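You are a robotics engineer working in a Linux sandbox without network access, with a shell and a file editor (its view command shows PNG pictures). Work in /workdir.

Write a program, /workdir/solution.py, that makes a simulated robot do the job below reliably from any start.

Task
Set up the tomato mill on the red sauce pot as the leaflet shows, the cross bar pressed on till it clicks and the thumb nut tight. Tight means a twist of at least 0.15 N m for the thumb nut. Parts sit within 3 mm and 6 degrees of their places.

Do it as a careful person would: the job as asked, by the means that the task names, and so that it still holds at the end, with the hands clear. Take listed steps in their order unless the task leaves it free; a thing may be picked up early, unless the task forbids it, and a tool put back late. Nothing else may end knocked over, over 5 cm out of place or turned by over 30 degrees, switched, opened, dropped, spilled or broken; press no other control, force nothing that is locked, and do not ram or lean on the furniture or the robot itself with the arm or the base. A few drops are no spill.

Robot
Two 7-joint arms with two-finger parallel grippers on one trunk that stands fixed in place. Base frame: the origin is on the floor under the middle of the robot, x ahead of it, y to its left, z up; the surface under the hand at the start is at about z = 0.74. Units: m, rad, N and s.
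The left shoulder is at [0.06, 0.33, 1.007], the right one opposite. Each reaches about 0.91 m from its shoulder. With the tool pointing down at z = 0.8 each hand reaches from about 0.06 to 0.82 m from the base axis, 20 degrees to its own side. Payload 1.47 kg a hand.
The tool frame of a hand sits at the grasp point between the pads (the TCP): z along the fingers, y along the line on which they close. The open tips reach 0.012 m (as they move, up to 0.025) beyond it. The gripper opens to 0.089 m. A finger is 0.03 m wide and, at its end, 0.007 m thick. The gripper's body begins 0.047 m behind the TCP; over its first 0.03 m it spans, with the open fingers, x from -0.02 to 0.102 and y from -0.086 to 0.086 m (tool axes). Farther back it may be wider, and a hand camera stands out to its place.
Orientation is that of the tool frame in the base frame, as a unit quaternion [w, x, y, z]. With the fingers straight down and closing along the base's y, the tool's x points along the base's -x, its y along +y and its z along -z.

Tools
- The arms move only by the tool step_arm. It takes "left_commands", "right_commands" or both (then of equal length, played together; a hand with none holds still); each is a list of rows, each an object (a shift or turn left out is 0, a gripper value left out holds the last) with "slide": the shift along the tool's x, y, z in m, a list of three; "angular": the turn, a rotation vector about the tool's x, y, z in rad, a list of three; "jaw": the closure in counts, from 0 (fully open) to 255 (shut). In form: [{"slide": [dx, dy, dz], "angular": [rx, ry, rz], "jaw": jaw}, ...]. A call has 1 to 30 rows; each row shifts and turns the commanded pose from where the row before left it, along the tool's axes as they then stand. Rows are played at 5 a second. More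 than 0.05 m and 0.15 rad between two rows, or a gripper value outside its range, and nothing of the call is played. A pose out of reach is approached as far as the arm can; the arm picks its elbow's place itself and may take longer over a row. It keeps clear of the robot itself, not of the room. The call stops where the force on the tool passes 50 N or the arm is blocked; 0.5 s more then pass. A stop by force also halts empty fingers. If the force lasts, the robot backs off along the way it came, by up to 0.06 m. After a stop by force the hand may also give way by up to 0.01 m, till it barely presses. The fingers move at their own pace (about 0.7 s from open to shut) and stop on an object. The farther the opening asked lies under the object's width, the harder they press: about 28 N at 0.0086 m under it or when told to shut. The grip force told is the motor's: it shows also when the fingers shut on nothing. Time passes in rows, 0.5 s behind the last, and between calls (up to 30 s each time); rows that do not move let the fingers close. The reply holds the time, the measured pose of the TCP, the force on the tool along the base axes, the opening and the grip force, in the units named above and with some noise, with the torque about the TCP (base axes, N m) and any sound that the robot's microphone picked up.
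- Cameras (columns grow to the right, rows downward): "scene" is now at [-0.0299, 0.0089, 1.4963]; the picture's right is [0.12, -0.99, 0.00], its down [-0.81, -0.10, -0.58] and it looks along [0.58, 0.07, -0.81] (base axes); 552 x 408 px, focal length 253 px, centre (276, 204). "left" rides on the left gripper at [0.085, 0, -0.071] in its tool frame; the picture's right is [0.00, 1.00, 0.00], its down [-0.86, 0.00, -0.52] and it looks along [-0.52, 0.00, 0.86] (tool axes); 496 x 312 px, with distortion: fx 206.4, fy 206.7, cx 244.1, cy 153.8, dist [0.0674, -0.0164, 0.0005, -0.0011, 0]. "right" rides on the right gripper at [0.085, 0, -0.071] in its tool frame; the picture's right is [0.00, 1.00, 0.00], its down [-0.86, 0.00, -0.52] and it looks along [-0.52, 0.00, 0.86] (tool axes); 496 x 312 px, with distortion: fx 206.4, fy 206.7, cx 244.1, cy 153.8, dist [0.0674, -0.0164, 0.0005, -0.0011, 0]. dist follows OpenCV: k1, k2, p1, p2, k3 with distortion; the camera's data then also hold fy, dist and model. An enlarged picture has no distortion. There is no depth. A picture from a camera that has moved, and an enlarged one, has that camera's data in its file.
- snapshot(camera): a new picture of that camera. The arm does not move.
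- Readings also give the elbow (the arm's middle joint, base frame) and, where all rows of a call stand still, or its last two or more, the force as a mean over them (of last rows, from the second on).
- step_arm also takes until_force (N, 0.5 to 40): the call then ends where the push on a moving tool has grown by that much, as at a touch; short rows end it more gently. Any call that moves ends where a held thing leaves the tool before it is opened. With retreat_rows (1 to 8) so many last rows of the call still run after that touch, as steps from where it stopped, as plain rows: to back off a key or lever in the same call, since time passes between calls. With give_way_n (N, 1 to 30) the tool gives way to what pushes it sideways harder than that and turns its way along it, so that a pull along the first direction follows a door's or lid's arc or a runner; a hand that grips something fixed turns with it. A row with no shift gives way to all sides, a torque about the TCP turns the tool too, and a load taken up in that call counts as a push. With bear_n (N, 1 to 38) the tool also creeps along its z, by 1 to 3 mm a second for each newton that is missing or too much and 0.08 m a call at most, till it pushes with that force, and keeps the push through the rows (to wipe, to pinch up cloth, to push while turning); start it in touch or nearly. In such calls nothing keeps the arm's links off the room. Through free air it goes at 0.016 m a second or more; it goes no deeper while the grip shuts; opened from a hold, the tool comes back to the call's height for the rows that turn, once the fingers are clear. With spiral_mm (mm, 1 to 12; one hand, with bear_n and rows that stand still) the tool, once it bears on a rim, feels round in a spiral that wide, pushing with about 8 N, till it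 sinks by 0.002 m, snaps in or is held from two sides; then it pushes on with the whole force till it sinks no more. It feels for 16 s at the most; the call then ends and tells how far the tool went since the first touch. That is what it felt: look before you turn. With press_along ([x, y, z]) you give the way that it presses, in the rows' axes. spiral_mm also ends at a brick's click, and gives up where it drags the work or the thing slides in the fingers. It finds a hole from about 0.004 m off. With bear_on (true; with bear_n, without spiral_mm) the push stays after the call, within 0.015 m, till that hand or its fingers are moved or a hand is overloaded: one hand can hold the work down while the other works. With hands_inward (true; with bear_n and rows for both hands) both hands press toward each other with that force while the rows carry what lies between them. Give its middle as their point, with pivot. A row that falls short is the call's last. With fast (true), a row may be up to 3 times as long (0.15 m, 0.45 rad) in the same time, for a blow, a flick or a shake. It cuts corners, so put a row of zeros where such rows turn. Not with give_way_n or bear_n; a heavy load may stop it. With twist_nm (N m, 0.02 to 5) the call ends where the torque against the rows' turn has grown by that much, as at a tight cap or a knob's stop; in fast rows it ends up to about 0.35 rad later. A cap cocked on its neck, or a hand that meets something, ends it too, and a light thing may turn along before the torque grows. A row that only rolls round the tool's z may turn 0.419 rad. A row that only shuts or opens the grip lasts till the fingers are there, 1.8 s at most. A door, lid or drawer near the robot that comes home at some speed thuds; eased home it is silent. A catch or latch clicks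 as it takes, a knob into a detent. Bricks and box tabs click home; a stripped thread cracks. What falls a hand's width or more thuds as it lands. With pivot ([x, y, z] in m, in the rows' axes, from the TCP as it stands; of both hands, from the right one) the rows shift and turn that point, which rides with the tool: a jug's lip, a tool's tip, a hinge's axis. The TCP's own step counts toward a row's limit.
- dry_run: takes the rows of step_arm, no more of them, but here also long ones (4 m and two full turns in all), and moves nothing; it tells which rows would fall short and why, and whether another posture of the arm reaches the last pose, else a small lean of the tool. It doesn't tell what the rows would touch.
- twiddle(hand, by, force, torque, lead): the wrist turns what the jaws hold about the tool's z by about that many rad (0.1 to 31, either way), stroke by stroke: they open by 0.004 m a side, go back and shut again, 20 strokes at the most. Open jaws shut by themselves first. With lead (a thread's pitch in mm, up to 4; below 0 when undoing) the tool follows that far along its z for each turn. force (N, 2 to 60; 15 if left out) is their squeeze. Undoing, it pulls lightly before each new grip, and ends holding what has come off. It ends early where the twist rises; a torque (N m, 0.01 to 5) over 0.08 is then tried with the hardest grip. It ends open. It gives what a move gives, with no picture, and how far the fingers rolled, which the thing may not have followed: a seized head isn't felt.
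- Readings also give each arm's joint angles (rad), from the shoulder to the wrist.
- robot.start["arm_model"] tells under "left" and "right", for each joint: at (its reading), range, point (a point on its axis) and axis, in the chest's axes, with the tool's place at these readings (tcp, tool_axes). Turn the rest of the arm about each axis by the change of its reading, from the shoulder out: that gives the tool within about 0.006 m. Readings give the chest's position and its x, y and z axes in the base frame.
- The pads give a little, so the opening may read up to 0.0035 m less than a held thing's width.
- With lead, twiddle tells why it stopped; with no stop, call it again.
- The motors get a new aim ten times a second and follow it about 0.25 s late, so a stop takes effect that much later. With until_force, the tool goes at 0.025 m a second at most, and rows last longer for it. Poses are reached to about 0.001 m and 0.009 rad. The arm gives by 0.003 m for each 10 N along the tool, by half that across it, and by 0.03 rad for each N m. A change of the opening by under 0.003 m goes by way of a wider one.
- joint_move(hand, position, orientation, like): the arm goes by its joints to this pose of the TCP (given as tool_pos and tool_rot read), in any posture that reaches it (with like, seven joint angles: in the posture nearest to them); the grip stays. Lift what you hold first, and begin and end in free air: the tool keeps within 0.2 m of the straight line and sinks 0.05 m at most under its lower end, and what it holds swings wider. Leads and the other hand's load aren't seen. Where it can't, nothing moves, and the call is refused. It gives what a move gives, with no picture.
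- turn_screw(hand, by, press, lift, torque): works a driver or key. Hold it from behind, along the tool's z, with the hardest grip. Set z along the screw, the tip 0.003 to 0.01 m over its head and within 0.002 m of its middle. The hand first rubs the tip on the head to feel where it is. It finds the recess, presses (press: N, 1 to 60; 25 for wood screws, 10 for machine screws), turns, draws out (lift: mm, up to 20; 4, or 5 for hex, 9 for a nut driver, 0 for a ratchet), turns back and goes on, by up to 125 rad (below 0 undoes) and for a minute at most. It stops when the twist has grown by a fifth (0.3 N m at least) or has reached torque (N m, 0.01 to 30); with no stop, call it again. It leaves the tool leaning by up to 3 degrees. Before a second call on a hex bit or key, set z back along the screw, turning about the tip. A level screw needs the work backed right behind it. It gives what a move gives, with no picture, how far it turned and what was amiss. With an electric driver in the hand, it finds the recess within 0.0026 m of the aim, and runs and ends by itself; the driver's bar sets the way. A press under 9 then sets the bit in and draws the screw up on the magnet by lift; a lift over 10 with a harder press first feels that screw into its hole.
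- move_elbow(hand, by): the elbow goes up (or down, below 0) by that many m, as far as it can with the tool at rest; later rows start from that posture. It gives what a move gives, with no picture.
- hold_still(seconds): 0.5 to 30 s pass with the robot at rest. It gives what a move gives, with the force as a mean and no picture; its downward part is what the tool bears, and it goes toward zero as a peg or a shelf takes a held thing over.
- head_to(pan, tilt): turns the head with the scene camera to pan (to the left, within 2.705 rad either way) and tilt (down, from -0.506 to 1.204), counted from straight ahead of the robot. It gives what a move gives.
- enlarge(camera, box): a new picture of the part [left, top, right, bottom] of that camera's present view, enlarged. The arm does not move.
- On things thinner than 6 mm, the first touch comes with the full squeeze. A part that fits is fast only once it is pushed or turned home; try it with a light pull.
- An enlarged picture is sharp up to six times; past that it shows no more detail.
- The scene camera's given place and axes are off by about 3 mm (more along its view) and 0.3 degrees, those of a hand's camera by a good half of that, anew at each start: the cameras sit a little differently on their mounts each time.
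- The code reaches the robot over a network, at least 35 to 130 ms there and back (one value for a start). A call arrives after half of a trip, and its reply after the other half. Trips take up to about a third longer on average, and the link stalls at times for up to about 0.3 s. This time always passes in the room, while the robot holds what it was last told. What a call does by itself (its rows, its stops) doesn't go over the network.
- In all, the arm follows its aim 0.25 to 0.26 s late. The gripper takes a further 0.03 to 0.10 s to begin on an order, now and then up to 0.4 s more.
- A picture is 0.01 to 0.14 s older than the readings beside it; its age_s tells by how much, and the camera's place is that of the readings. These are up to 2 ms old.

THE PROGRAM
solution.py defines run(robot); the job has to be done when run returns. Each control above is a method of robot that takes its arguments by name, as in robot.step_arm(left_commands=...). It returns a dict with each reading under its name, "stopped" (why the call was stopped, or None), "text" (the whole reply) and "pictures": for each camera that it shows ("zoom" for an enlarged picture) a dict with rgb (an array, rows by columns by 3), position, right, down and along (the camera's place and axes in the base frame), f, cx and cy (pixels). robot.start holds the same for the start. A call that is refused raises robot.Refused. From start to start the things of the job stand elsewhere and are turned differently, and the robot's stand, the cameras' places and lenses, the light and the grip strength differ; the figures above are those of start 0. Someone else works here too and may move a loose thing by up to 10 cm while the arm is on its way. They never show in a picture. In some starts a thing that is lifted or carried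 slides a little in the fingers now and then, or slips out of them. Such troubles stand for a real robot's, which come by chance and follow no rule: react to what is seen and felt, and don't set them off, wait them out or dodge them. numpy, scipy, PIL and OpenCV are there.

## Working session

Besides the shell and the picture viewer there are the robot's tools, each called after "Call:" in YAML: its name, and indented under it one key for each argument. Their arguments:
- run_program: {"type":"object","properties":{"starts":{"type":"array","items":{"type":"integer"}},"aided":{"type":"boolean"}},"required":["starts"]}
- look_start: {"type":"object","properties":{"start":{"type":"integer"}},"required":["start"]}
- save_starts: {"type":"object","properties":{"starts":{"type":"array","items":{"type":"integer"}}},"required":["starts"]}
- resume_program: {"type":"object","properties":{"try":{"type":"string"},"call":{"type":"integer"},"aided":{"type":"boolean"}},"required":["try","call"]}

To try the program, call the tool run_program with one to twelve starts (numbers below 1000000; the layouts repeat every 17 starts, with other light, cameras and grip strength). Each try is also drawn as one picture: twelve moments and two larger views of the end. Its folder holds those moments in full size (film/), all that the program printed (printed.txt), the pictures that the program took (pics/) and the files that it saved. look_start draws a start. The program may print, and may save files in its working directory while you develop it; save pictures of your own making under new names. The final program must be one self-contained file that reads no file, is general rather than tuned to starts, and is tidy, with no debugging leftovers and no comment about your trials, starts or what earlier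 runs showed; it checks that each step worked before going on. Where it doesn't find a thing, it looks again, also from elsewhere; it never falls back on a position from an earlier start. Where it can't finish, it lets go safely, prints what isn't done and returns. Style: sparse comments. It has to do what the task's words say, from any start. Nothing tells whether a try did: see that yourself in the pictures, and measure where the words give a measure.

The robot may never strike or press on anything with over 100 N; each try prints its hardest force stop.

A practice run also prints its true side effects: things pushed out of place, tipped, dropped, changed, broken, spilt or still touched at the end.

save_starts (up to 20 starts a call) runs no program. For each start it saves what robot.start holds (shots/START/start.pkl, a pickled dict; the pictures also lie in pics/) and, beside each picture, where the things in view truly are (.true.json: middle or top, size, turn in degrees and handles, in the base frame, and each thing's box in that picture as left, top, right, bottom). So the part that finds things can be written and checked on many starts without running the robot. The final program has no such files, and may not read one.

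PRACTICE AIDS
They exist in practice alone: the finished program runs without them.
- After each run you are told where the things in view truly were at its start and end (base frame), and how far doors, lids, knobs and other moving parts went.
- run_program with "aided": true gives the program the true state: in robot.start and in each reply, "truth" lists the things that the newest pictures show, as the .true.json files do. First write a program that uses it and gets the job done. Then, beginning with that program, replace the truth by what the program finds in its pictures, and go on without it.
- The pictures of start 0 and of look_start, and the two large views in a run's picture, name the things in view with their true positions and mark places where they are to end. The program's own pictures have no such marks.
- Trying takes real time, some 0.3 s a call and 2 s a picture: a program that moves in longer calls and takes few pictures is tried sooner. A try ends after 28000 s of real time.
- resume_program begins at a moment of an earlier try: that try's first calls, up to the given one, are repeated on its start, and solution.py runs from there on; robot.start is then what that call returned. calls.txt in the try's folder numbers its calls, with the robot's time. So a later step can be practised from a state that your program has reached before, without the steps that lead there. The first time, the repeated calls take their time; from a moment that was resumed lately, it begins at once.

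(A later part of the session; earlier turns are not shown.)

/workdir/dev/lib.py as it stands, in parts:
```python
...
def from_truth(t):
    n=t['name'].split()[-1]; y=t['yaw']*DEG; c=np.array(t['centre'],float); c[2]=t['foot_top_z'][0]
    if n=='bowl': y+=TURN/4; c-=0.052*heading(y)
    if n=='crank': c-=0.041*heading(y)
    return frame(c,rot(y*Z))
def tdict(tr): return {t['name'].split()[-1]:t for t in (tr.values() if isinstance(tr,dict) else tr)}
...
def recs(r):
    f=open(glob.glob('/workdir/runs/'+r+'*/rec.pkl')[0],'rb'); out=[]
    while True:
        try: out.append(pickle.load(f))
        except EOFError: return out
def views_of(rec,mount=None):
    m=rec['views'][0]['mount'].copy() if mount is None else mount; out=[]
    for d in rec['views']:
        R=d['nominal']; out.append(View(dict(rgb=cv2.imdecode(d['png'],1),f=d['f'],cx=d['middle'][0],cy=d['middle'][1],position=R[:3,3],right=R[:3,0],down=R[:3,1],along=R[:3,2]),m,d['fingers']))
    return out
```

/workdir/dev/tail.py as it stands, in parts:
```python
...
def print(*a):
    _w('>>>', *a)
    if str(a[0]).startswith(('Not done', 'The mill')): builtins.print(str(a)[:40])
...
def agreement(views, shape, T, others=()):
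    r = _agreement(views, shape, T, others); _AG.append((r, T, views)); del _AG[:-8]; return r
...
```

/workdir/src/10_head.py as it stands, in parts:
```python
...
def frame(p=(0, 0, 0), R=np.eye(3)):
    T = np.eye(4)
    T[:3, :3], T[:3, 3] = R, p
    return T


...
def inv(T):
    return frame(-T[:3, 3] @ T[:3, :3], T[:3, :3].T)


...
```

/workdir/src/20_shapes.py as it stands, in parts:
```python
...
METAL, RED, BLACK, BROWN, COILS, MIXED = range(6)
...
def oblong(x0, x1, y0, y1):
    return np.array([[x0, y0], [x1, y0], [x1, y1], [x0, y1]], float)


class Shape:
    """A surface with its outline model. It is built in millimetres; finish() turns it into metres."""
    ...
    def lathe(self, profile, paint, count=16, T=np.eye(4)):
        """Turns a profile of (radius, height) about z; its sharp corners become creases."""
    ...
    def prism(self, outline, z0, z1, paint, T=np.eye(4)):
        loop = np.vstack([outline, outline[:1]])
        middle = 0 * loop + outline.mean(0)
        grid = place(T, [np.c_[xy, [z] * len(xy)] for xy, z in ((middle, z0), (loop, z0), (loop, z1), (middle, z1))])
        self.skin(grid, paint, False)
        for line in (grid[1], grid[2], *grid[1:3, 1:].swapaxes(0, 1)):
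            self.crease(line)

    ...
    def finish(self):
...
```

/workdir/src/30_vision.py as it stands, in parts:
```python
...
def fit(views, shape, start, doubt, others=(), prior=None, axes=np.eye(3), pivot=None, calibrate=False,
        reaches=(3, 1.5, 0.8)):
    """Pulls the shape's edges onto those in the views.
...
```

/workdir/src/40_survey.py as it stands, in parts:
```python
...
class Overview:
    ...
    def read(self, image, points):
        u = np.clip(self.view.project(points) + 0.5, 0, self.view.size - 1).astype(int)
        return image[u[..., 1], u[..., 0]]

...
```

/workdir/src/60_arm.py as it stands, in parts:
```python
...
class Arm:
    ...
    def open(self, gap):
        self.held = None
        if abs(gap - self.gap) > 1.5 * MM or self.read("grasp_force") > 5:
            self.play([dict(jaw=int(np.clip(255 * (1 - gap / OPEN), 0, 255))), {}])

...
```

```bash
cd /workdir; cat dev/tail.py dev/mk.sh dev/sm.py dev/t_hand.py dev/lib.py dev/resume.py dev/rep.py dev/hv.py
```

```text
# ================= dev logging
import pickle, time, traceback, builtins, os
_LOG = open('log.txt', 'w'); _TR = {}; _REC = []; _J = []
def _w(*a):
    _LOG.write(('%.0f ' % _J[0].readings['t'] if _J else '') + ' '.join(str(x) for x in a) + '\n'); _LOG.flush()
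def print(*a):
    _w('>>>', *a)
    if str(a[0]).startswith(('Not done', 'The mill')): builtins.print(str(a)[:40])
def _show(T): return '(%.1f,%.1f,%.1f) y%.1f l%.1f' % (*(T[:3, 3] * 1000), bearing(T[:, 0]) / DEG, lean(T) / DEG)
def _err(name, T):
    t = _TR.get(name)
    if not t: return ''
    y = t['yaw'] * DEG; c = np.array(t['centre'], float); m = place(T, SHAPES[name].centre)
    if name == 'bowl': y += TURN / 4; c -= 0.052 * heading(y); m = place(T, 0.04 * Z)
    if name == 'crank': c -= 0.041 * heading(y); m = place(T, 0.02 * Z)
    dy = wrap(bearing(T[:, 0]) - y, np.pi if name in ('pot', 'bar') else TURN) / DEG if name in ('pot', 'bowl', 'paddle', 'bar', 'crank') else 0
    return 'ERR(%.1f,%.1f,%.1f) dy%.1f tilt%d' % (*(m - c)[:2] * 1000, (place(T, SHAPES[name].hull)[:, 2].min() - t['foot_top_z'][0]) * 1000, dy, t['tilt'])
class _Proxy:
    def __init__(s, r): s._r = r; s.start = r.start; s.Refused = r.Refused; s.n = 0
    def __getattr__(s, k):
        f = getattr(s._r, k)
        def g(**kw):
            s.n += 1
            try: o = f(**kw)
            except s.Refused as e: s.n -= 1; _w('REFUSED', k, str(e)[:200]); raise
            for t in o.get('truth', []) if o.get('pictures') else []: _TR[t['name'].split()[-1]] = t
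            extra = [l[:150] for l in o['text'].split('\n') if not l.startswith(('t:', 'left', 'right', 'chest', 'head', 'taken', 'stops so', 'zoom', 'scene', 'truth'))]
            if k not in ('enlarge', 'snapshot'):
                h = kw.get('hand') or ('left' if 'left_commands' in kw else 'right')
                _LOG.write('    #%d %s %s t%.1f p%s F%s M%s gap %.1f q3 %.2f %s\n' % (s.n, k, h[0], o['t'], np.round(np.array(o[h + '_tool_pos']) * 1000, 1).tolist(), o[h + '_wrist_force'], o[h + '_wrist_torque'], o[h + '_finger_gap'] * 1000, o[h + '_joint angles'][2], extra or ''))
                if _J and _J[0].wall is not None and k in ('step_arm', 'joint_move'):
                    a = getattr(_J[0], h); c = a.chain.links(np.array([o[h + '_joint angles']]))[0][:, 1].min() - LINK - _J[0].wall
                    if c < 0.008: _w('NEARWALL %.1f' % (c * 1000))
                    if k == 'joint_move' and abs(np.array(o[h + '_joint angles']) - kw['like']).max() > 0.15: _w('POSTURE', np.round(kw['like'], 2), o[h + '_joint angles'])
            return o
        return g
def _vd(v): return dict(png=cv2.imencode('.png', v.rgb)[1], f=v.f, middle=v.middle, nominal=v.nominal, mount=v.mount.copy(), fingers=v.fingers)
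def _rec(kind, **k):
    _REC.append(dict(kind=kind, t=_J[0].readings['t'], truth=dict(_TR), **k)); pickle.dump(_REC[-1], open('rec.pkl', 'ab'))
def _wrap(cls, name, after=None, before=None):
    f = getattr(cls, name)
    def g(self, *a, **k):
        t = time.process_time(); ctx = before(self, *a, **k) if before else None
        try: r = f(self, *a, **k)
        except Setback as e:
            if after: after(self, e, ctx, time.process_time() - t, *a, **k)
            raise
        if after: after(self, r, ctx, time.process_time() - t, *a, **k)
        return r
    setattr(cls, name, g)
_AG = []; _agreement = agreement
def agreement(views, shape, T, others=()):
    r = _agreement(views, shape, T, others); _AG.append((r, T, views)); del _AG[:-8]; return r
def _after_match(s, r, ctx, dt, arm, name, views, starts, shifts, step):
    sh, T, _ = _AG[-1]
    _w('MATCH#%d' % len(_REC), name, 'FAIL' if isinstance(r, Setback) else 'ok', np.round(sh, 2), _show(T), _err(name, T), 'cpu%.0f' % dt, np.round(arm.mount * 1000, 1) if len(views) > 2 else '')
    _rec('match', name=name, views=[_vd(v) for v in views], guess=ctx.get(name), T=T, things=ctx, fitted=list(s.fitted), nstarts=len(starts))
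_wrap(Scene, 'match', _after_match, lambda s, *a: dict(s.things))
def _after_hand(s, r, ctx, dt, arm):
    name, G = ctx; T = arm.pose @ arm.grasp; d = arm.grasp @ inv(G); pv = (TIP - 0.008) * Z
    _w('HAND#%d' % len(_REC), name, 'FAIL' if isinstance(r, Setback) else 'ok', [round(float(a[0][0]), 2) for a in _AG[-4:]], 'd', np.round((place(d, pv) - pv) * 1000, 1), np.round(rotvec(d) / DEG, 1), _show(T), _err(name, T), 'cpu%.0f' % dt)
    _rec('hand', name=name, views=[_vd(v) for v in _AG[-1][2]], guess=arm.pose @ G, T=T, tool=arm.pose, things=dict(s.things))
_wrap(Scene, 'look_in_hand', _after_hand, lambda s, arm: (arm.held, arm.grasp.copy()))
def _after_last(label):
    def f(s, r, ctx, dt, arm, name, *a):
        sh, T, views = _AG[-1]; nm = name if label == 'GRASP' else 'pot' if name == 'bowl' else 'bowl'
        _w(label + '#%d' % len(_REC), nm, r or 'ok', np.round(sh, 2), _show(T), _err(nm, T), 'gap %.1f' % (arm.gap * 1000))
        _rec(label, name=nm, views=[_vd(views[-1])], T=T, tool=arm.pose, things=dict(s.things))
    return f
_wrap(Job, 'grasp', _after_last('GRASP')); _wrap(Job, 'check_base', _after_last('BASE'))
def _after_plan(s, r, ctx, dt, arm, name, T, goals, rise, makeshift=False):
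    if r: P = r[0] @ inv(r[1]); _w('PLAN', name, 'makeshift' * makeshift, 'tilt %.0f pitch %.0f yaw %.0f gap %.0f q' % (np.arccos(-P[2, 2]) / DEG, np.arccos(np.clip(-r[1][2, 2], -1, 1)) / DEG, bearing(P[:, 0]) / DEG, r[3] * 1000), np.round(r[4], 2), 'cpu%.0f' % dt)
    else: _w('PLAN', name, 'makeshift' * makeshift, 'NONE cpu%.0f' % dt)
_wrap(Job, 'plan', _after_plan)
def _after_route(s, r, ctx, dt, goal, q, ob):
    if r[0] > 20:
        _w('ROUTE#%d cost %.0f stops %d held %s from %s to %s' % (len(_REC), r[0], len(r[1]), s.held, _show(s.aim), _show(goal)))
        _rec('route', name=s.side, q0=s.read('joint angles'), aim=s.aim, goal=goal, q=q, wall=ob.wall, cloud=ob.cloud.astype('f4'), held=s.held, grasp=s.grasp, gap=s.gap)
_wrap(Arm, 'route', _after_route)
_wrap(Scene, 'survey', lambda s, r, c, dt: _w('SURVEY', np.round(s.table, 3), 'cpu%.0f' % dt, *['\n      %s %s %s' % (n, _show(T), _err(n, T)) for n, T in s.things.items()]))
_wrap(Scene, 'sightings', lambda s, r, c, dt, o, n: (_w('SIGHT#%d' % len(_REC), n, [_show(T) + _err(n, T) for T in r], 'cpu%.0f' % dt), _rec('sight', name=n, views=[_vd(o.view)], things=dict(s.things), table=s.table, backdrop=s.backdrop, T=r[0] if r else np.eye(4))))
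for _n in ('install', 'put_on', 'insert', 'click', 'set_aside', 'rake', 'bring_pot', 'drag', 'tighten', 'centre', 'back_off'):
    _wrap(Job, _n, None, lambda s, *a, _n=_n: _w('--', _n, *[x for x in a if isinstance(x, str)], 'call', s.robot.n))
_wrap(Job, 'persist', None, lambda s, step, *a: pickle.dump(dict(n=s.robot.n, step=(step.__name__, *a), mounts=(s.left.mount, s.right.mount), **{k: getattr(s, k) for k in ('things', 'fitted', 'table', 'wall', 'fixtures', 'backdrop')}), open('state.pkl', 'ab')))
_init = Scene.__init__
_RESUME = None
def _init2(s, robot):
    if _RESUME:
        import base64, zlib
        st, start = pickle.loads(zlib.decompress(base64.b64decode(_RESUME))); now = robot.start; robot.start = start; robot.n = st['n']
    _init(s, robot); _J.append(s)
    if _RESUME:
        s.readings.update(now); s.left.aim, s.right.aim = s.left.pose, s.right.pose
        s.left.mount[:], s.right.mount[:] = st['mounts']
        for k in ('things', 'fitted', 'table', 'wall', 'fixtures', 'backdrop'): setattr(s, k, st[k])
        _p = s.persist; go = []
        def persist(step, *a):
            go.append(1)
            if len(go) > st['idx']: _p(step, *a)
        s.persist = persist
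Scene.__init__ = _init2
_run = run
def run(robot):
    try: _run(_Proxy(robot))
    except Exception: _w(traceback.format_exc()); builtins.print(traceback.format_exc()[-700:])
    _w('END cpu %.0f' % time.process_time(), *['\n      %s %s' % (n, {k: t[k] for k in ('centre', 'yaw', 'tilt', 'foot_top_z')}) for n, t in _TR.items()])
#!/bin/bash
cd /workdir; cat src/*.py > solution.py; [ "$1" = clean ] || cat dev/tail.py >> solution.py; python3 -m py_compile solution.py && wc -l solution.py
import sys,re,glob
for r in sys.argv[1:]:
  for f in sorted(glob.glob('/workdir/runs/%s*/log.txt'%r)):
    L=open(f).read().split('\n'); print('==',f.split('/')[-2],'L%d'%(int(re.search(r'start(\d+)',f).group(1))%17)); ins=[]; part=''; n0=None
    for l in L:
        m=re.match(r'\d+ -- put_on (\w+)',l)
        if m: part=m.group(1)
        if n0 is not None and l.startswith('    #'): n0+=1
        elif n0 is not None and not 'NEARWALL' in l: ins.append('%s:%d'%(part[:3],n0)); n0=None
        if '-- insert' in l: n0=0
        if l.startswith('    #'):
            if re.search(r'heard: (?!snap)|blocked|passed 50|left the tool|fell short',l): print('   ',l[4:40],l[l.find("['")if "['" in l else l.find('["'):][:130])
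            continue
        if l.startswith('      ') or 'POSTURE' in l: continue
        e=re.search(r'ERR\((.*?),(.*?),(.*?)\)',l); big=e and 'SIGHT' not in l and max(abs(float(e.group(1))),abs(float(e.group(2))))>(5 if 'HAND' in l and 'bowl' in l else 2.6)
        if big or re.search(r'>>>|FAIL|NONE|REFUSED|NEARWALL|ROUTE|SIGHT|-- (rake|set_aside)|Error|File|END',l): print(l[:165])
    print('   inserts',' '.join(ins))
exec(open('/workdir/dev/replay.py').read().split('def replay')[0])
import collections
ST=collections.defaultdict(list); s=Scene.__new__(Scene); names=sys.argv[1].split(',')
def errs(n,T):
    e=np.array(re.search(r'ERR\((.*?)\)',_err(n,T)).group(1).split(','),float); t=_TR[n]['tilt']; return [np.hypot(*e[:2]),abs(e[2]),abs(lean(T)/DEG-(180-t if t>150 else t))]
import re
for pat in sys.argv[2:]:
  for d in sorted(glob.glob('/workdir/runs/'+pat+'*')):
    run=d.split('/')[-1]; first=False
    for i,r in enumerate(recs(run)):
        if r['kind']=='GRASP': first=True
        if r['kind']!='hand' or r['name'] not in names: continue
        n=r['name']; _TR.clear(); _TR.update(r['truth']); s.things=dict(r['things']); V=views_of(r)
        if first: G=inv(r['tool'])@r['guess']
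        first=False; arm=types.SimpleNamespace(pose=r['tool'],grasp=G,held=n,photo=lambda *a:V[0]); AG.clear(); ok=''
        try: s.look_in_hand(arm)
        except Setback: ok='FAIL'
        G=arm.grasp; a,b=errs(n,r['T']),errs(n,arm.pose@G); ST[n].append(a+b)
        if ok or (b[0]>2.2 or b[1]>2.5 or b[2]>3.5) and (n!='bowl' or b[0]>4): print(run,i,n,ok,np.round(a,1),'->',np.round(b,1),[round(float(x[0][0]),2) for x in AG[:6]])
for n,v in ST.items(): v=np.array(v); print(n,len(v),'mean',v.mean(0).round(1),'p90',np.percentile(v,90,axis=0).round(1))
import glob,pickle,sys,json,time,os
for _f in sorted(glob.glob('/workdir/src/[1-8]*.py')): exec(compile(open(_f).read(),_f,'exec'))
np.set_printoptions(precision=4,suppress=True,linewidth=160)
def from_truth(t):
    n=t['name'].split()[-1]; y=t['yaw']*DEG; c=np.array(t['centre'],float); c[2]=t['foot_top_z'][0]
    if n=='bowl': y+=TURN/4; c-=0.052*heading(y)
    if n=='crank': c-=0.041*heading(y)
    return frame(c,rot(y*Z))
def tdict(tr): return {t['name'].split()[-1]:t for t in (tr.values() if isinstance(tr,dict) else tr)}
def overlay(v,items,sc=2,others=(),gamma=0.75,crop=False,label=None):
    im=cv2.resize(v.rgb[...,::-1],None,fx=sc,fy=sc,interpolation=cv2.INTER_CUBIC); im=(255*(im/255.)**gamma).astype(np.uint8); us=[]
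    for sh,T in items:
        p,a=v.edges(sh,T,others)
        if not len(p): continue
        u=(v.project(place(T,p))+.5)*sc-.5; us.append(u)
        for x in np.round(u).astype(int): cv2.circle(im,tuple(x),0 if sc<1.9 else 1,(0,255,0),-1)
    if crop and us:
        u=np.vstack(us); lo=np.maximum(u.min(0)-25,0).astype(int); hi=(u.max(0)+25).astype(int); im=im[lo[1]:hi[1],lo[0]:hi[0]].copy()
    if label: cv2.putText(im,label,(3,13),0,0.45,(0,255,255),1)
    return im
def sheet(ims,cols,out='/tmp/a.png'):
    H=max(i.shape[0] for i in ims);W=max(i.shape[1] for i in ims)
    ims=[cv2.copyMakeBorder(i,0,H-i.shape[0]+2,0,W-i.shape[1]+2,0) for i in ims]
    while len(ims)%cols: ims.append(np.zeros_like(ims[0]))
    cv2.imwrite(out,np.vstack([np.hstack(ims[i:i+cols]) for i in range(0,len(ims),cols)]))
def survey_data(k): return pickle.load(open(glob.glob('/workdir/runs/00[89]_start%d/survey.pkl'%(k+17))[0],'rb'))
def tcp(o,h='right'):
    q=o[h+'_tool_rot']; return frame(o[h+'_tool_pos'],Rotation.from_quat([*q[1:],q[0]]).as_matrix())
def show(T): return '%s yaw %.1f lean %.1f'%(np.round(T[:3,3]*1000,1),bearing(T[:,0])/DEG,lean(T)/DEG)
def tune(make,theta,steps,groups,rounds=4):
    """groups: [views,T,doubt,calibrate]"""
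    def val(th):
        S=make(**th); return sum(agreement(g[0],S,g[1]).sum() for g in groups)/sum(len(g[0]) for g in groups)
    for r in range(rounds):
        S=make(**theta)
        for g in groups: g[1]=fit(g[0],S,g[1],g[2],calibrate=g[3],reaches=(2,1,.7))
        for k in steps:
            d=np.array([-3,-2,-1,0,1,2,3])*steps[k]*(1 if r<2 else .5); v=[val({**theta,k:theta[k]+x}) for x in d]
            v=np.convolve(np.pad(v,1,'edge'),[.2,.6,.2],'valid'); theta[k]=round(float(theta[k]+d[np.argmax(v)]),2)
        print(round(val(theta),4),theta,flush=True)
    return make(**theta)
def logged(r): return pickle.load(open('/workdir/runs/'+r+'/log.pkl','rb'))
def recs(r):
    f=open(glob.glob('/workdir/runs/'+r+'*/rec.pkl')[0],'rb'); out=[]
    while True:
        try: out.append(pickle.load(f))
        except EOFError: return out
def views_of(rec,mount=None):
    m=rec['views'][0]['mount'].copy() if mount is None else mount; out=[]
    for d in rec['views']:
        R=d['nominal']; out.append(View(dict(rgb=cv2.imdecode(d['png'],1),f=d['f'],cx=d['middle'][0],cy=d['middle'][1],position=R[:3,3],right=R[:3,0],down=R[:3,1],along=R[:3,2]),m,d['fingers']))
    return out
# usage: resume.py RUN step [part]  -> builds solution.py that starts at that step; prints the call to resume from
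import sys,pickle,glob,re,base64,zlib,os,numpy as np
d=glob.glob('/workdir/runs/'+sys.argv[1]+'*')[0]; f=open(d+'/state.pkl','rb')
idx='survey bowl disc paddle spring bar crank nut tighten centre'.split().index(sys.argv[2])
for _ in range(idx+1): st=pickle.load(f)
st['idx']=idx
start=pickle.load(open('/workdir/shots/%d/start.pkl'%(int(re.search(r'start(\d+)',d).group(1))%17),'rb'))
for p in start['pictures'].values(): p['rgb']=np.zeros_like(p['rgb'])
os.system('/workdir/dev/mk.sh'); s=open('/workdir/solution.py').read()
open('/workdir/solution.py','w').write(s.replace('_RESUME = None','_RESUME = %r'%base64.b64encode(zlib.compress(pickle.dumps((st,start))))))
print(d,'call',st['n'])
import re
def rep(path,name,body):
    s=open(path).read()
    m=re.search(r'^( *)(def|class) %s\b'%name,s,re.M); ind=m.group(1)
    e=re.search(r'\n\n+(?=%s)'%('|'.join(' '*k+r'\S' for k in range(0,len(ind)+1,4))+r'|\Z'),s[m.start():])
    open(path,'w').write(s[:m.start()]+body.strip('\n')+s[m.start()+e.start():])
def sub(path,a,b):
    s=open(path).read(); assert s.count(a)==1,(s.count(a),a); open(path,'w').write(s.replace(a,b))
# usage: hv.py RUN:idx,idx ...  -> overlays of recorded views
exec(open('/workdir/dev/lib.py').read())
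ims=[]
for a in sys.argv[1:]:
    run,idx=a.split(':'); R=recs(run)
    for i in map(int,idx.split(',')):
        r=R[i]
        for v in views_of(r): ims.append(overlay(v,[(SHAPES[r['name']],r['T'])],1.05,(),0.65,label='%s %d %s'%(run[-2:],i,r['kind'])))
sheet(ims,3)
```

```bash
cd /workdir; ls runs/030_start41; cat dev/fake.py dev/t_plan.py dev/replay.py | head -150
```

```text
calls.txt
film
film.png
log.txt
pics
printed.txt
rec.pkl
solution.py
state.pkl
exec(open('/workdir/dev/lib.py').read())
class FR:
    class Refused(Exception): pass
def fake(arm):
    def swing(goal,q):
        arm.aim=goal; arm.readings[arm.side+'_joint angles']=q; setp(goal); arm.n+=1
    def setp(goal):
        arm.readings[arm.side+'_tool_pos']=goal[:3,3]; arm.readings[arm.side+'_tool_rot']=np.roll(Rotation.from_matrix(goal[:3,:3]).as_quat(),1)
    def slide(goal,*a,**k):
        arm.aim=goal; setp(goal); arm.readings[arm.side+'_joint angles']=arm.chain.solve(goal[None],arm.read('joint angles')[2])[0][0]; return True
    arm.steer=lambda *a: None; arm.n=0; arm.swing=swing; arm.slide=slide; arm.play=lambda *a,**k: True
def setup(k):
    s=survey_data(k); v=View(stitch(s['full'],s['tiles'])); o=Overview(v); TR=tdict(s['truth']); c=o.leaflet(); tb=o.table()
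    things,cn=pickle.load(open('/tmp/things%d.pkl'%k,'rb'))
    for n in TR:
        if n in things and TR[n]['tilt']<1: things[n]=from_truth(TR[n])
        elif n=='spring': things[n]=shifted(resting(n,rot((TR[n]['yaw']*DEG)*Z)@rot(X*TURN/4)),np.array(TR[n]['centre'])*[1,1,0])
    r=FR(); r.start=pickle.load(open('/workdir/shots/%d/start.pkl'%k,'rb')); j=Job(r); fake(j.left); fake(j.right)
    j.park(j.left); j.park(j.right)
    j.table=tb; j.wall=tb[1]-0.013; j.things=things
    j.fixtures=np.vstack([resample(resample(np.array([c[:2],c[:1:-1]]),0.01).swapaxes(0,1),0.01).reshape(-1,3),cn.reshape(-1,3)])
    j.locate=lambda *a: []
    def grasp(arm,name,views,T,G,w,gap,q): arm.swing(T@inv(G),q); arm.held,arm.grasp,arm.width=name,G,w
    j.grasp=grasp
    return j
exec(open('/workdir/dev/fake.py').read())
for k in map(int,sys.argv[1:]):
    j=setup(k); things=j.things; grasp=j.grasp
    p0=things['pot'][:3,3].copy(); j.bring_pot()
    out='L%d pot %s'%(k,np.round((j.things['pot'][:3,3]-p0)[:2]*1000))
    for n in ORDER:
        t=time.time(); arm=j.left if n=='bowl' else j.right; out+=' | '+n[:3]
        try:
            for it in range(4):
                g=j.plan(arm,n,j.things[n],j.seats(n),SEATS[n][3]*MM)
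                if g: break
                R=j.rests(arm,n); g=j.plan(arm,n,j.things[n],R,0.06,True)
                if g: P=g[0]@inv(g[1]); grasp(arm,n,0,*g); j.set_aside(arm); out+=' relay(t%.0f->%s)'%(np.arccos(-P[2,2])/DEG,np.round(j.things[n][:2,3],2))
                else: j.rake(arm,n); out+=' rake'
            P=g[0]@inv(g[1]); st=j.setting(arm,g[1],g[2],j.seats(n),SEATS[n][3]*MM,j.obstacles(n)); Q=st[1]@inv(g[1])
            out+=' t%.0f/%.0f c%.1f'%(np.arccos(-P[2,2])/DEG,np.arccos(np.clip(-Q[2,2],-1,1))/DEG,st[0]); j.things[n]=st[1]; j.fitted.append(n)
        except Setback as e: out+=' '+str(e); j.things[n]=j.seats(n)[0]
        if time.time()-t>4: out+=' (%.0fs)'%(time.time()-t)
    try: j.over_nut(); b=j.block_crank(); out+=' | post %.0f q7 %.1f'%(bearing((b-j.things['nut'])[:3,3])/DEG,j.right.read('joint angles')[6])
    except Setback as e: out+=' '+str(e)
    print(out,flush=True)
exec(open('/workdir/dev/lib.py').read())
import types
_t=open('/workdir/dev/tail.py').read(); _TR={}; exec(_t[_t.index('def _show'):_t.index('class _Proxy')])
AG=[]; _ag=agreement
def agreement(views,shape,T,others=()):
    r=_ag(views,shape,T,others); AG.append((r,T)); return r
def replay(run,names=None,kinds=('match','hand'),upto=999):
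    s=Scene.__new__(Scene); M={'left':np.zeros(6),'right':np.zeros(6)}; last={}; G=None; side='left'; out=[]
    for i,r in enumerate(recs(run)[:upto]):
        if r['kind'] in ('sight','route'): continue
        n=r['name']; _TR.clear(); _TR.update(r['truth']); s.things=dict(r['things']); cal=len(r['views'])==4
        if cal and M['left'].any(): side='right'
        if names and n not in names and not cal: continue
        arm=types.SimpleNamespace(mount=M[side],held=None); V=views_of(r,M[side]); t=time.time(); ok='ok'
        if r['kind']=='match':
            if 'match' not in kinds and not cal: last[n]=fit(V,SHAPES[n],*settled(n,r['T']),s.neighbours(n,r['T'])); continue
            s.fitted=r['fitted']; g=r['guess']
            if r['nstarts']>1: a=(likely_poses(n,g),grid(spread(0.021,0.003),spread(0.021,0.003),[0] if n=='pot' else [0,.004,.008,.012]),0.003)
            else: a=([g],grid(spread(0.006,0.002),spread(0.006,0.002),spread(0.006,0.003)),0.002)
            try: s.match(arm,n,V,*a)
            except Setback: ok='FAIL'
            sh,T=AG[-1]; last[n]=T
            print(i,'M',n,ok,np.round(sh,2),'z%.1f l%.1f'%(T[2,3]*1000,lean(T)/DEG),_err(n,T),np.round(arm.mount*1000,1) if cal else '')
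        elif r['kind']=='GRASP':
            T=fit(V,SHAPES[n],last.get(n,r['T']),[.0005,.0005,.0002,.003,.003,.01]); G=inv(r['tool'])@T; first=True
        elif r['kind']=='hand' and 'hand' in kinds:
            if first: G[1,3]=(inv(r['tool'])@r['guess'])[1,3] if n=='bowl' else G[1,3]-(G@np.r_[np.array(PINCHES[n][0])*MM,1])[1]
            first=False; arm.pose,arm.grasp,arm.held,arm.photo=r['tool'],G,n,lambda *a:V[0]; AG.clear()
            try: s.look_in_hand(arm)
            except Setback: ok='FAIL'
            d=arm.grasp@inv(G); pv=(TIP-.008)*Z; G=arm.grasp; T=arm.pose@G
            print(i,'H',n,ok,[round(float(a[0][0]),2) for a in AG],'d',np.round((place(d,pv)-pv)*1000,1),np.round(rotvec(d)/DEG,1),'l%.1f'%(lean(T)/DEG),_err(n,T),'%.0fs'%(time.time()-t))
            out.append((i,V[0],T,n))
    return out
if __name__=='__main__':
    replay(sys.argv[1],sys.argv[2].split(',') if len(sys.argv)>2 and sys.argv[2]!='-' else None,sys.argv[3].split(',') if len(sys.argv)>3 else ('match','hand'))
```

```bash
cd /workdir; export OMP_NUM_THREADS=1 OPENBLAS_NUM_THREADS=1; time python3 dev/t_hand.py crank 026 027 030; grep -h "HAND.*crank" runs/026_start5*/log.txt | cut -c1-200
```

```text
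026_start50 61 crank  [0.9 3.2 0.4] -> [0.9 7.4 2.9] [0.38, 0.43, 0.43, 0.43, 0.55, 0.38]
026_start50 63 crank  [0.7 2.8 0.3] -> [0.7 7.4 3.3] [0.49, 0.42, 0.49, 0.5, 0.44, 0.4]
026_start50 64 crank  [0.2 7.7 3.2] -> [0.1 7.4 2.9] [0.54, 0.5, 0.5, 0.55, 0.48, 0.5]
026_start51 46 crank  [1.9 2.7 0.2] -> [0.9 7.  2.7] [0.48, 0.57, 0.61, 0.54, 0.57, 0.53]
026_start51 48 crank  [1.8 3.5 0.2] -> [0.7 8.2 3.1] [0.61, 0.5, 0.61, 0.62, 0.51, 0.57]
026_start51 49 crank  [1.3 2.9 0.2] -> [0.4 7.3 2.8] [0.66, 0.65, 0.66, 0.65, 0.56, 0.58]
027_start40 52 crank  [0.9 1.7 0.2] -> [1.1 2.7 0.4] [0.58, 0.58, 0.57, 0.4, 0.58, 0.37]
crank 30 mean [0.7 1.6 0.4 0.7 2.3 0.8] p90 [1.1 2.9 0.6 1.  7.4 2.9]
610 HAND#61 crank ok [0.37, 0.59, 0.58, 0.59] d [-1.6  0.4  2.6] [ 0.2 -0.3  0.6] (441.5,-262.5,767.0) y-136.5 l0.4 ERR(0.1,0.9,-3.2) dy-0.5 tilt0 cpu0
614 HAND#63 crank ok [0.48, 0.5, 0.5, 0.49] d [-0.3  0.1 -0.3] [0.  0.2 0. ] (530.7,78.3,955.2) y-127.5 l0.3 ERR(0.1,0.7,-2.8) dy-0.5 tilt0 cpu0
617 HAND#64 crank ok [0.49, 0.49, 0.48, 0.55] d [2.5 0.2 3.8] [-0.   3.  -0.1] (529.8,75.7,932.0) y-127.4 l3.2 ERR(-0.1,-0.2,-7.7) dy-0.4 tilt0 cpu0
442 HAND#46 crank ok [0.47, 0.75, 0.75, 0.5] d [-1.6  0.4  2.6] [ 0.1 -0.8  0.3] (379.0,-167.1,767.6) y0.2 l0.2 ERR(-1.9,-0.4,-2.7) dy-0.8 tilt0 cpu0
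447 HAND#48 crank ok [0.64, 0.67, 0.68, 0.66] d [-0.3  0.1 -0.3] [0.  0.  0.1] (588.0,65.7,955.5) y48.4 l0.2 ERR(-1.2,-1.4,-3.5) dy-0.6 tilt0 cpu0
450 HAND#49 crank ok [0.69, 0.7, 0.71, 0.7] d [-0. -0.  0.] [-0.2 -0.2 -0.4] (588.7,64.8,935.4) y49.3 l0.2 ERR(-0.4,-1.2,-2.9) dy0.3 tilt0 cpu1
real	0m22.025s
user	0m19.511s
sys	0m2.310s
```

```bash
cd /workdir; export OMP_NUM_THREADS=1 OPENBLAS_NUM_THREADS=1; rm -f /tmp/a.png; python3 dev/hv.py 026_start50:61,63,64 026_start51:46,48,49
```

```text
(no output)
```

View /tmp/a.png

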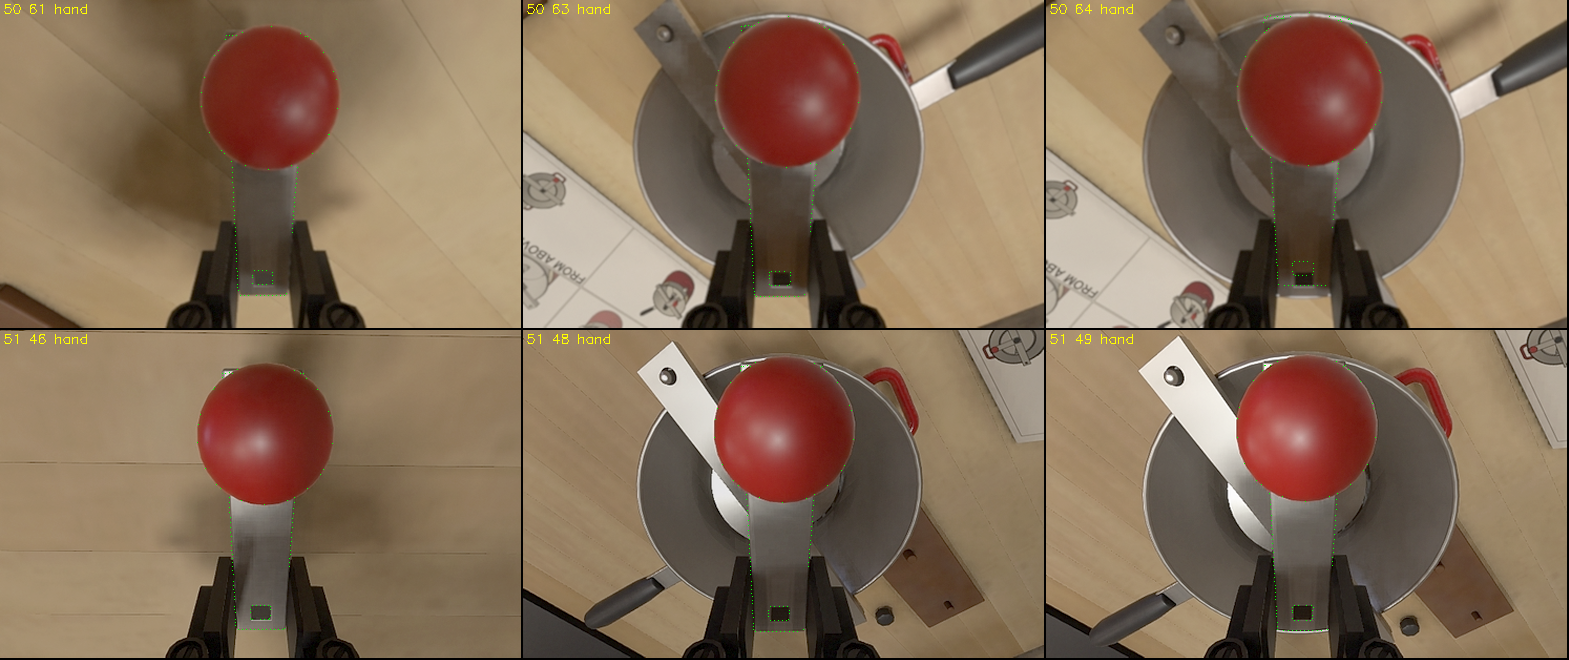

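```bash
cd /workdir; export OMP_NUM_THREADS=1 OPENBLAS_NUM_THREADS=1; cat > dev/tune_crank.py <<'E'
exec(open('/workdir/dev/lib.py').read())
def make(kx=80,R=13,zt=50.2,z1=31,z2=42,r3=12.6,r4=11.3,r5=7,x0=11,x1=91,w=11,h=12,q=4.3,rn=6.7,r1=12.4):
    s = Shape(2)
    s.prism(oblong(-x0, x1, -w, w), 0, h, METAL)
    s.prism(oblong(-q, q, -q, q), 0, h, METAL)
    s.lathe([(6, h), (rn, 18), (r1, z1-2), (R, z1), (R, z2), (r3, z2+(zt-z2)*.305), (r4, z2+(zt-z2)*.56), (r5, z2+(zt-z2)*.854), (0, zt)], RED, 16, frame([kx, 0, 0]))
    return s.finish()
groups=[];hs=[]
for run in ['026_start50','026_start51','027_start40','030_start38','030_start39','030_start43','030_start46','029_start42','027_start35']:
    first=False;nm=0
    for i,r in enumerate(recs(run)):
        if r.get('name')!='crank': continue
        if r['kind']=='GRASP': first=True
        if r['kind']=='hand' and first:
            first=False; tr=tdict(r['truth'])['crank']; T=r['guess']
            print(run,i,'guess-truth',np.round((T-from_truth(tr))[:3,3]*1000,1),'fit-truth',np.round((r['T']-from_truth(tr))[:3,3]*1000,1),'knob side',np.round((inv(r['tool'])@T)[0,0],1))
            groups.append([views_of(r),T,[.0004,.0004,.0003,.004,.004,.006],False]); hs.append((len(groups)-1,T))
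        if r['kind']=='match' and nm<1 and r['T'][2,3]<.76 and run in ('026_start50','026_start51','030_start38','030_start39'):
            nm+=1; groups.append([views_of(r),r['T'],[.005,.005,.0002,.003,.003,.1],False])
th=dict(kx=80,R=13,zt=50.2,z1=31,z2=42,r3=12.6,r4=11.3,r5=7,x0=11,x1=91,w=11,h=12,q=4.3,rn=6.7,r1=12.4)
P=[g[1] for g in groups]
def val(th):
    S=make(**th); return sum(agreement(g[0],S,g[1]).sum() for g in groups)/sum(len(g[0]) for g in groups)
steps=dict(R=.15,kx=.25,zt=.4,z2=.6,r3=.15,r4=.2,r5=.3,z1=.6,r1=.2,q=.1,x0=.2,x1=.2)
for r in range(3):
    S=make(**th)
    for g,p in zip(groups,P): g[1]=fit(g[0],S,g[1],g[2],prior=p,reaches=(2,1,.7))
    for k in steps:
        d=np.array([-3,-2,-1,0,1,2,3])*steps[k]*(1 if r<2 else .5); v=[val({**th,k:th[k]+x}) for x in d]
        v=np.convolve(np.pad(v,1,'edge'),[.2,.6,.2],'valid'); th[k]=round(float(th[k]+d[np.argmax(v)]),2)
    print(round(val(th),4),th,flush=True)
for i,T in hs: print(np.round((groups[i][1]-T)[:3,3]*1000,1),agreement(groups[i][0],make(**th),groups[i][1]).round(2))
E
time python3 dev/tune_crank.py
```

```text
026_start50 61 guess-truth [-0.9 -0.4 -0.5] fit-truth [ 0.  1. -3.] knob side 1.0
026_start51 46 guess-truth [-0.3 -0.   0.1] fit-truth [-2.  -0.4 -2.4] knob side 1.0
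027_start40 49 guess-truth [ 0.6 -0.8  0.2] fit-truth [ 0.7 -0.4 -1.6] knob side 1.0
030_start38 53 guess-truth [ 1.   0.5 -0.1] fit-truth [ 0.6 -0.3 -1.2] knob side 1.0
030_start39 48 guess-truth [-0.6  0.8  0.3] fit-truth [ 0.3  0.4 -0.6] knob side 1.0
030_start43 55 guess-truth [-0.9 -0.5  0.6] fit-truth [-0.7  0.2 -0.6] knob side 1.0
030_start46 46 guess-truth [0.9 0.4 1. ] fit-truth [-0.3  0.5 -1.1] knob side 1.0
027_start35 57 guess-truth [0.2 0.7 0.5] fit-truth [-0.1  0.7 -0.1] knob side 1.0
0.6319 {'kx': 79.75, 'R': 12.55, 'zt': 49.0, 'z1': 31.0, 'z2': 42.0, 'r3': 12.45, 'r4': 10.7, 'r5': 6.1, 'x0': 10.6, 'x1': 91.2, 'w': 11, 'h': 12, 'q': 4.1, 'rn': 6.7, 'r1': 12.2}
0.6575 {'kx': 79.75, 'R': 12.4, 'zt': 49.4, 'z1': 31.0, 'z2': 42.0, 'r3': 12.45, 'r4': 10.1, 'r5': 5.2, 'x0': 10.4, 'x1': 91.2, 'w': 11, 'h': 12, 'q': 4.1, 'rn': 6.7, 'r1': 12.2}
0.6671 {'kx': 79.75, 'R': 12.55, 'zt': 49.4, 'z1': 31.0, 'z2': 42.0, 'r3': 12.45, 'r4': 9.8, 'r5': 4.75, 'x0': 10.4, 'x1': 91.2, 'w': 11, 'h': 12, 'q': 4.2, 'rn': 6.7, 'r1': 12.2}
[-0.1  0.2  0. ] [0.39]
[ 0.1 -0.1 -0.1] [0.44]
[-0.1 -0.4 -0.1] [0.69]
[ 0.2 -0.1  0. ] [0.8]
[ 0.1 -0.1  0.1] [0.76]
[-0.  -0.1 -0. ] [0.74]
[-0.1 -0.1 -0.1] [0.67]
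[ 0.3 -0.2 -0. ] [0.76]
real	0m33.819s
user	0m30.219s
sys	0m3.560s
```

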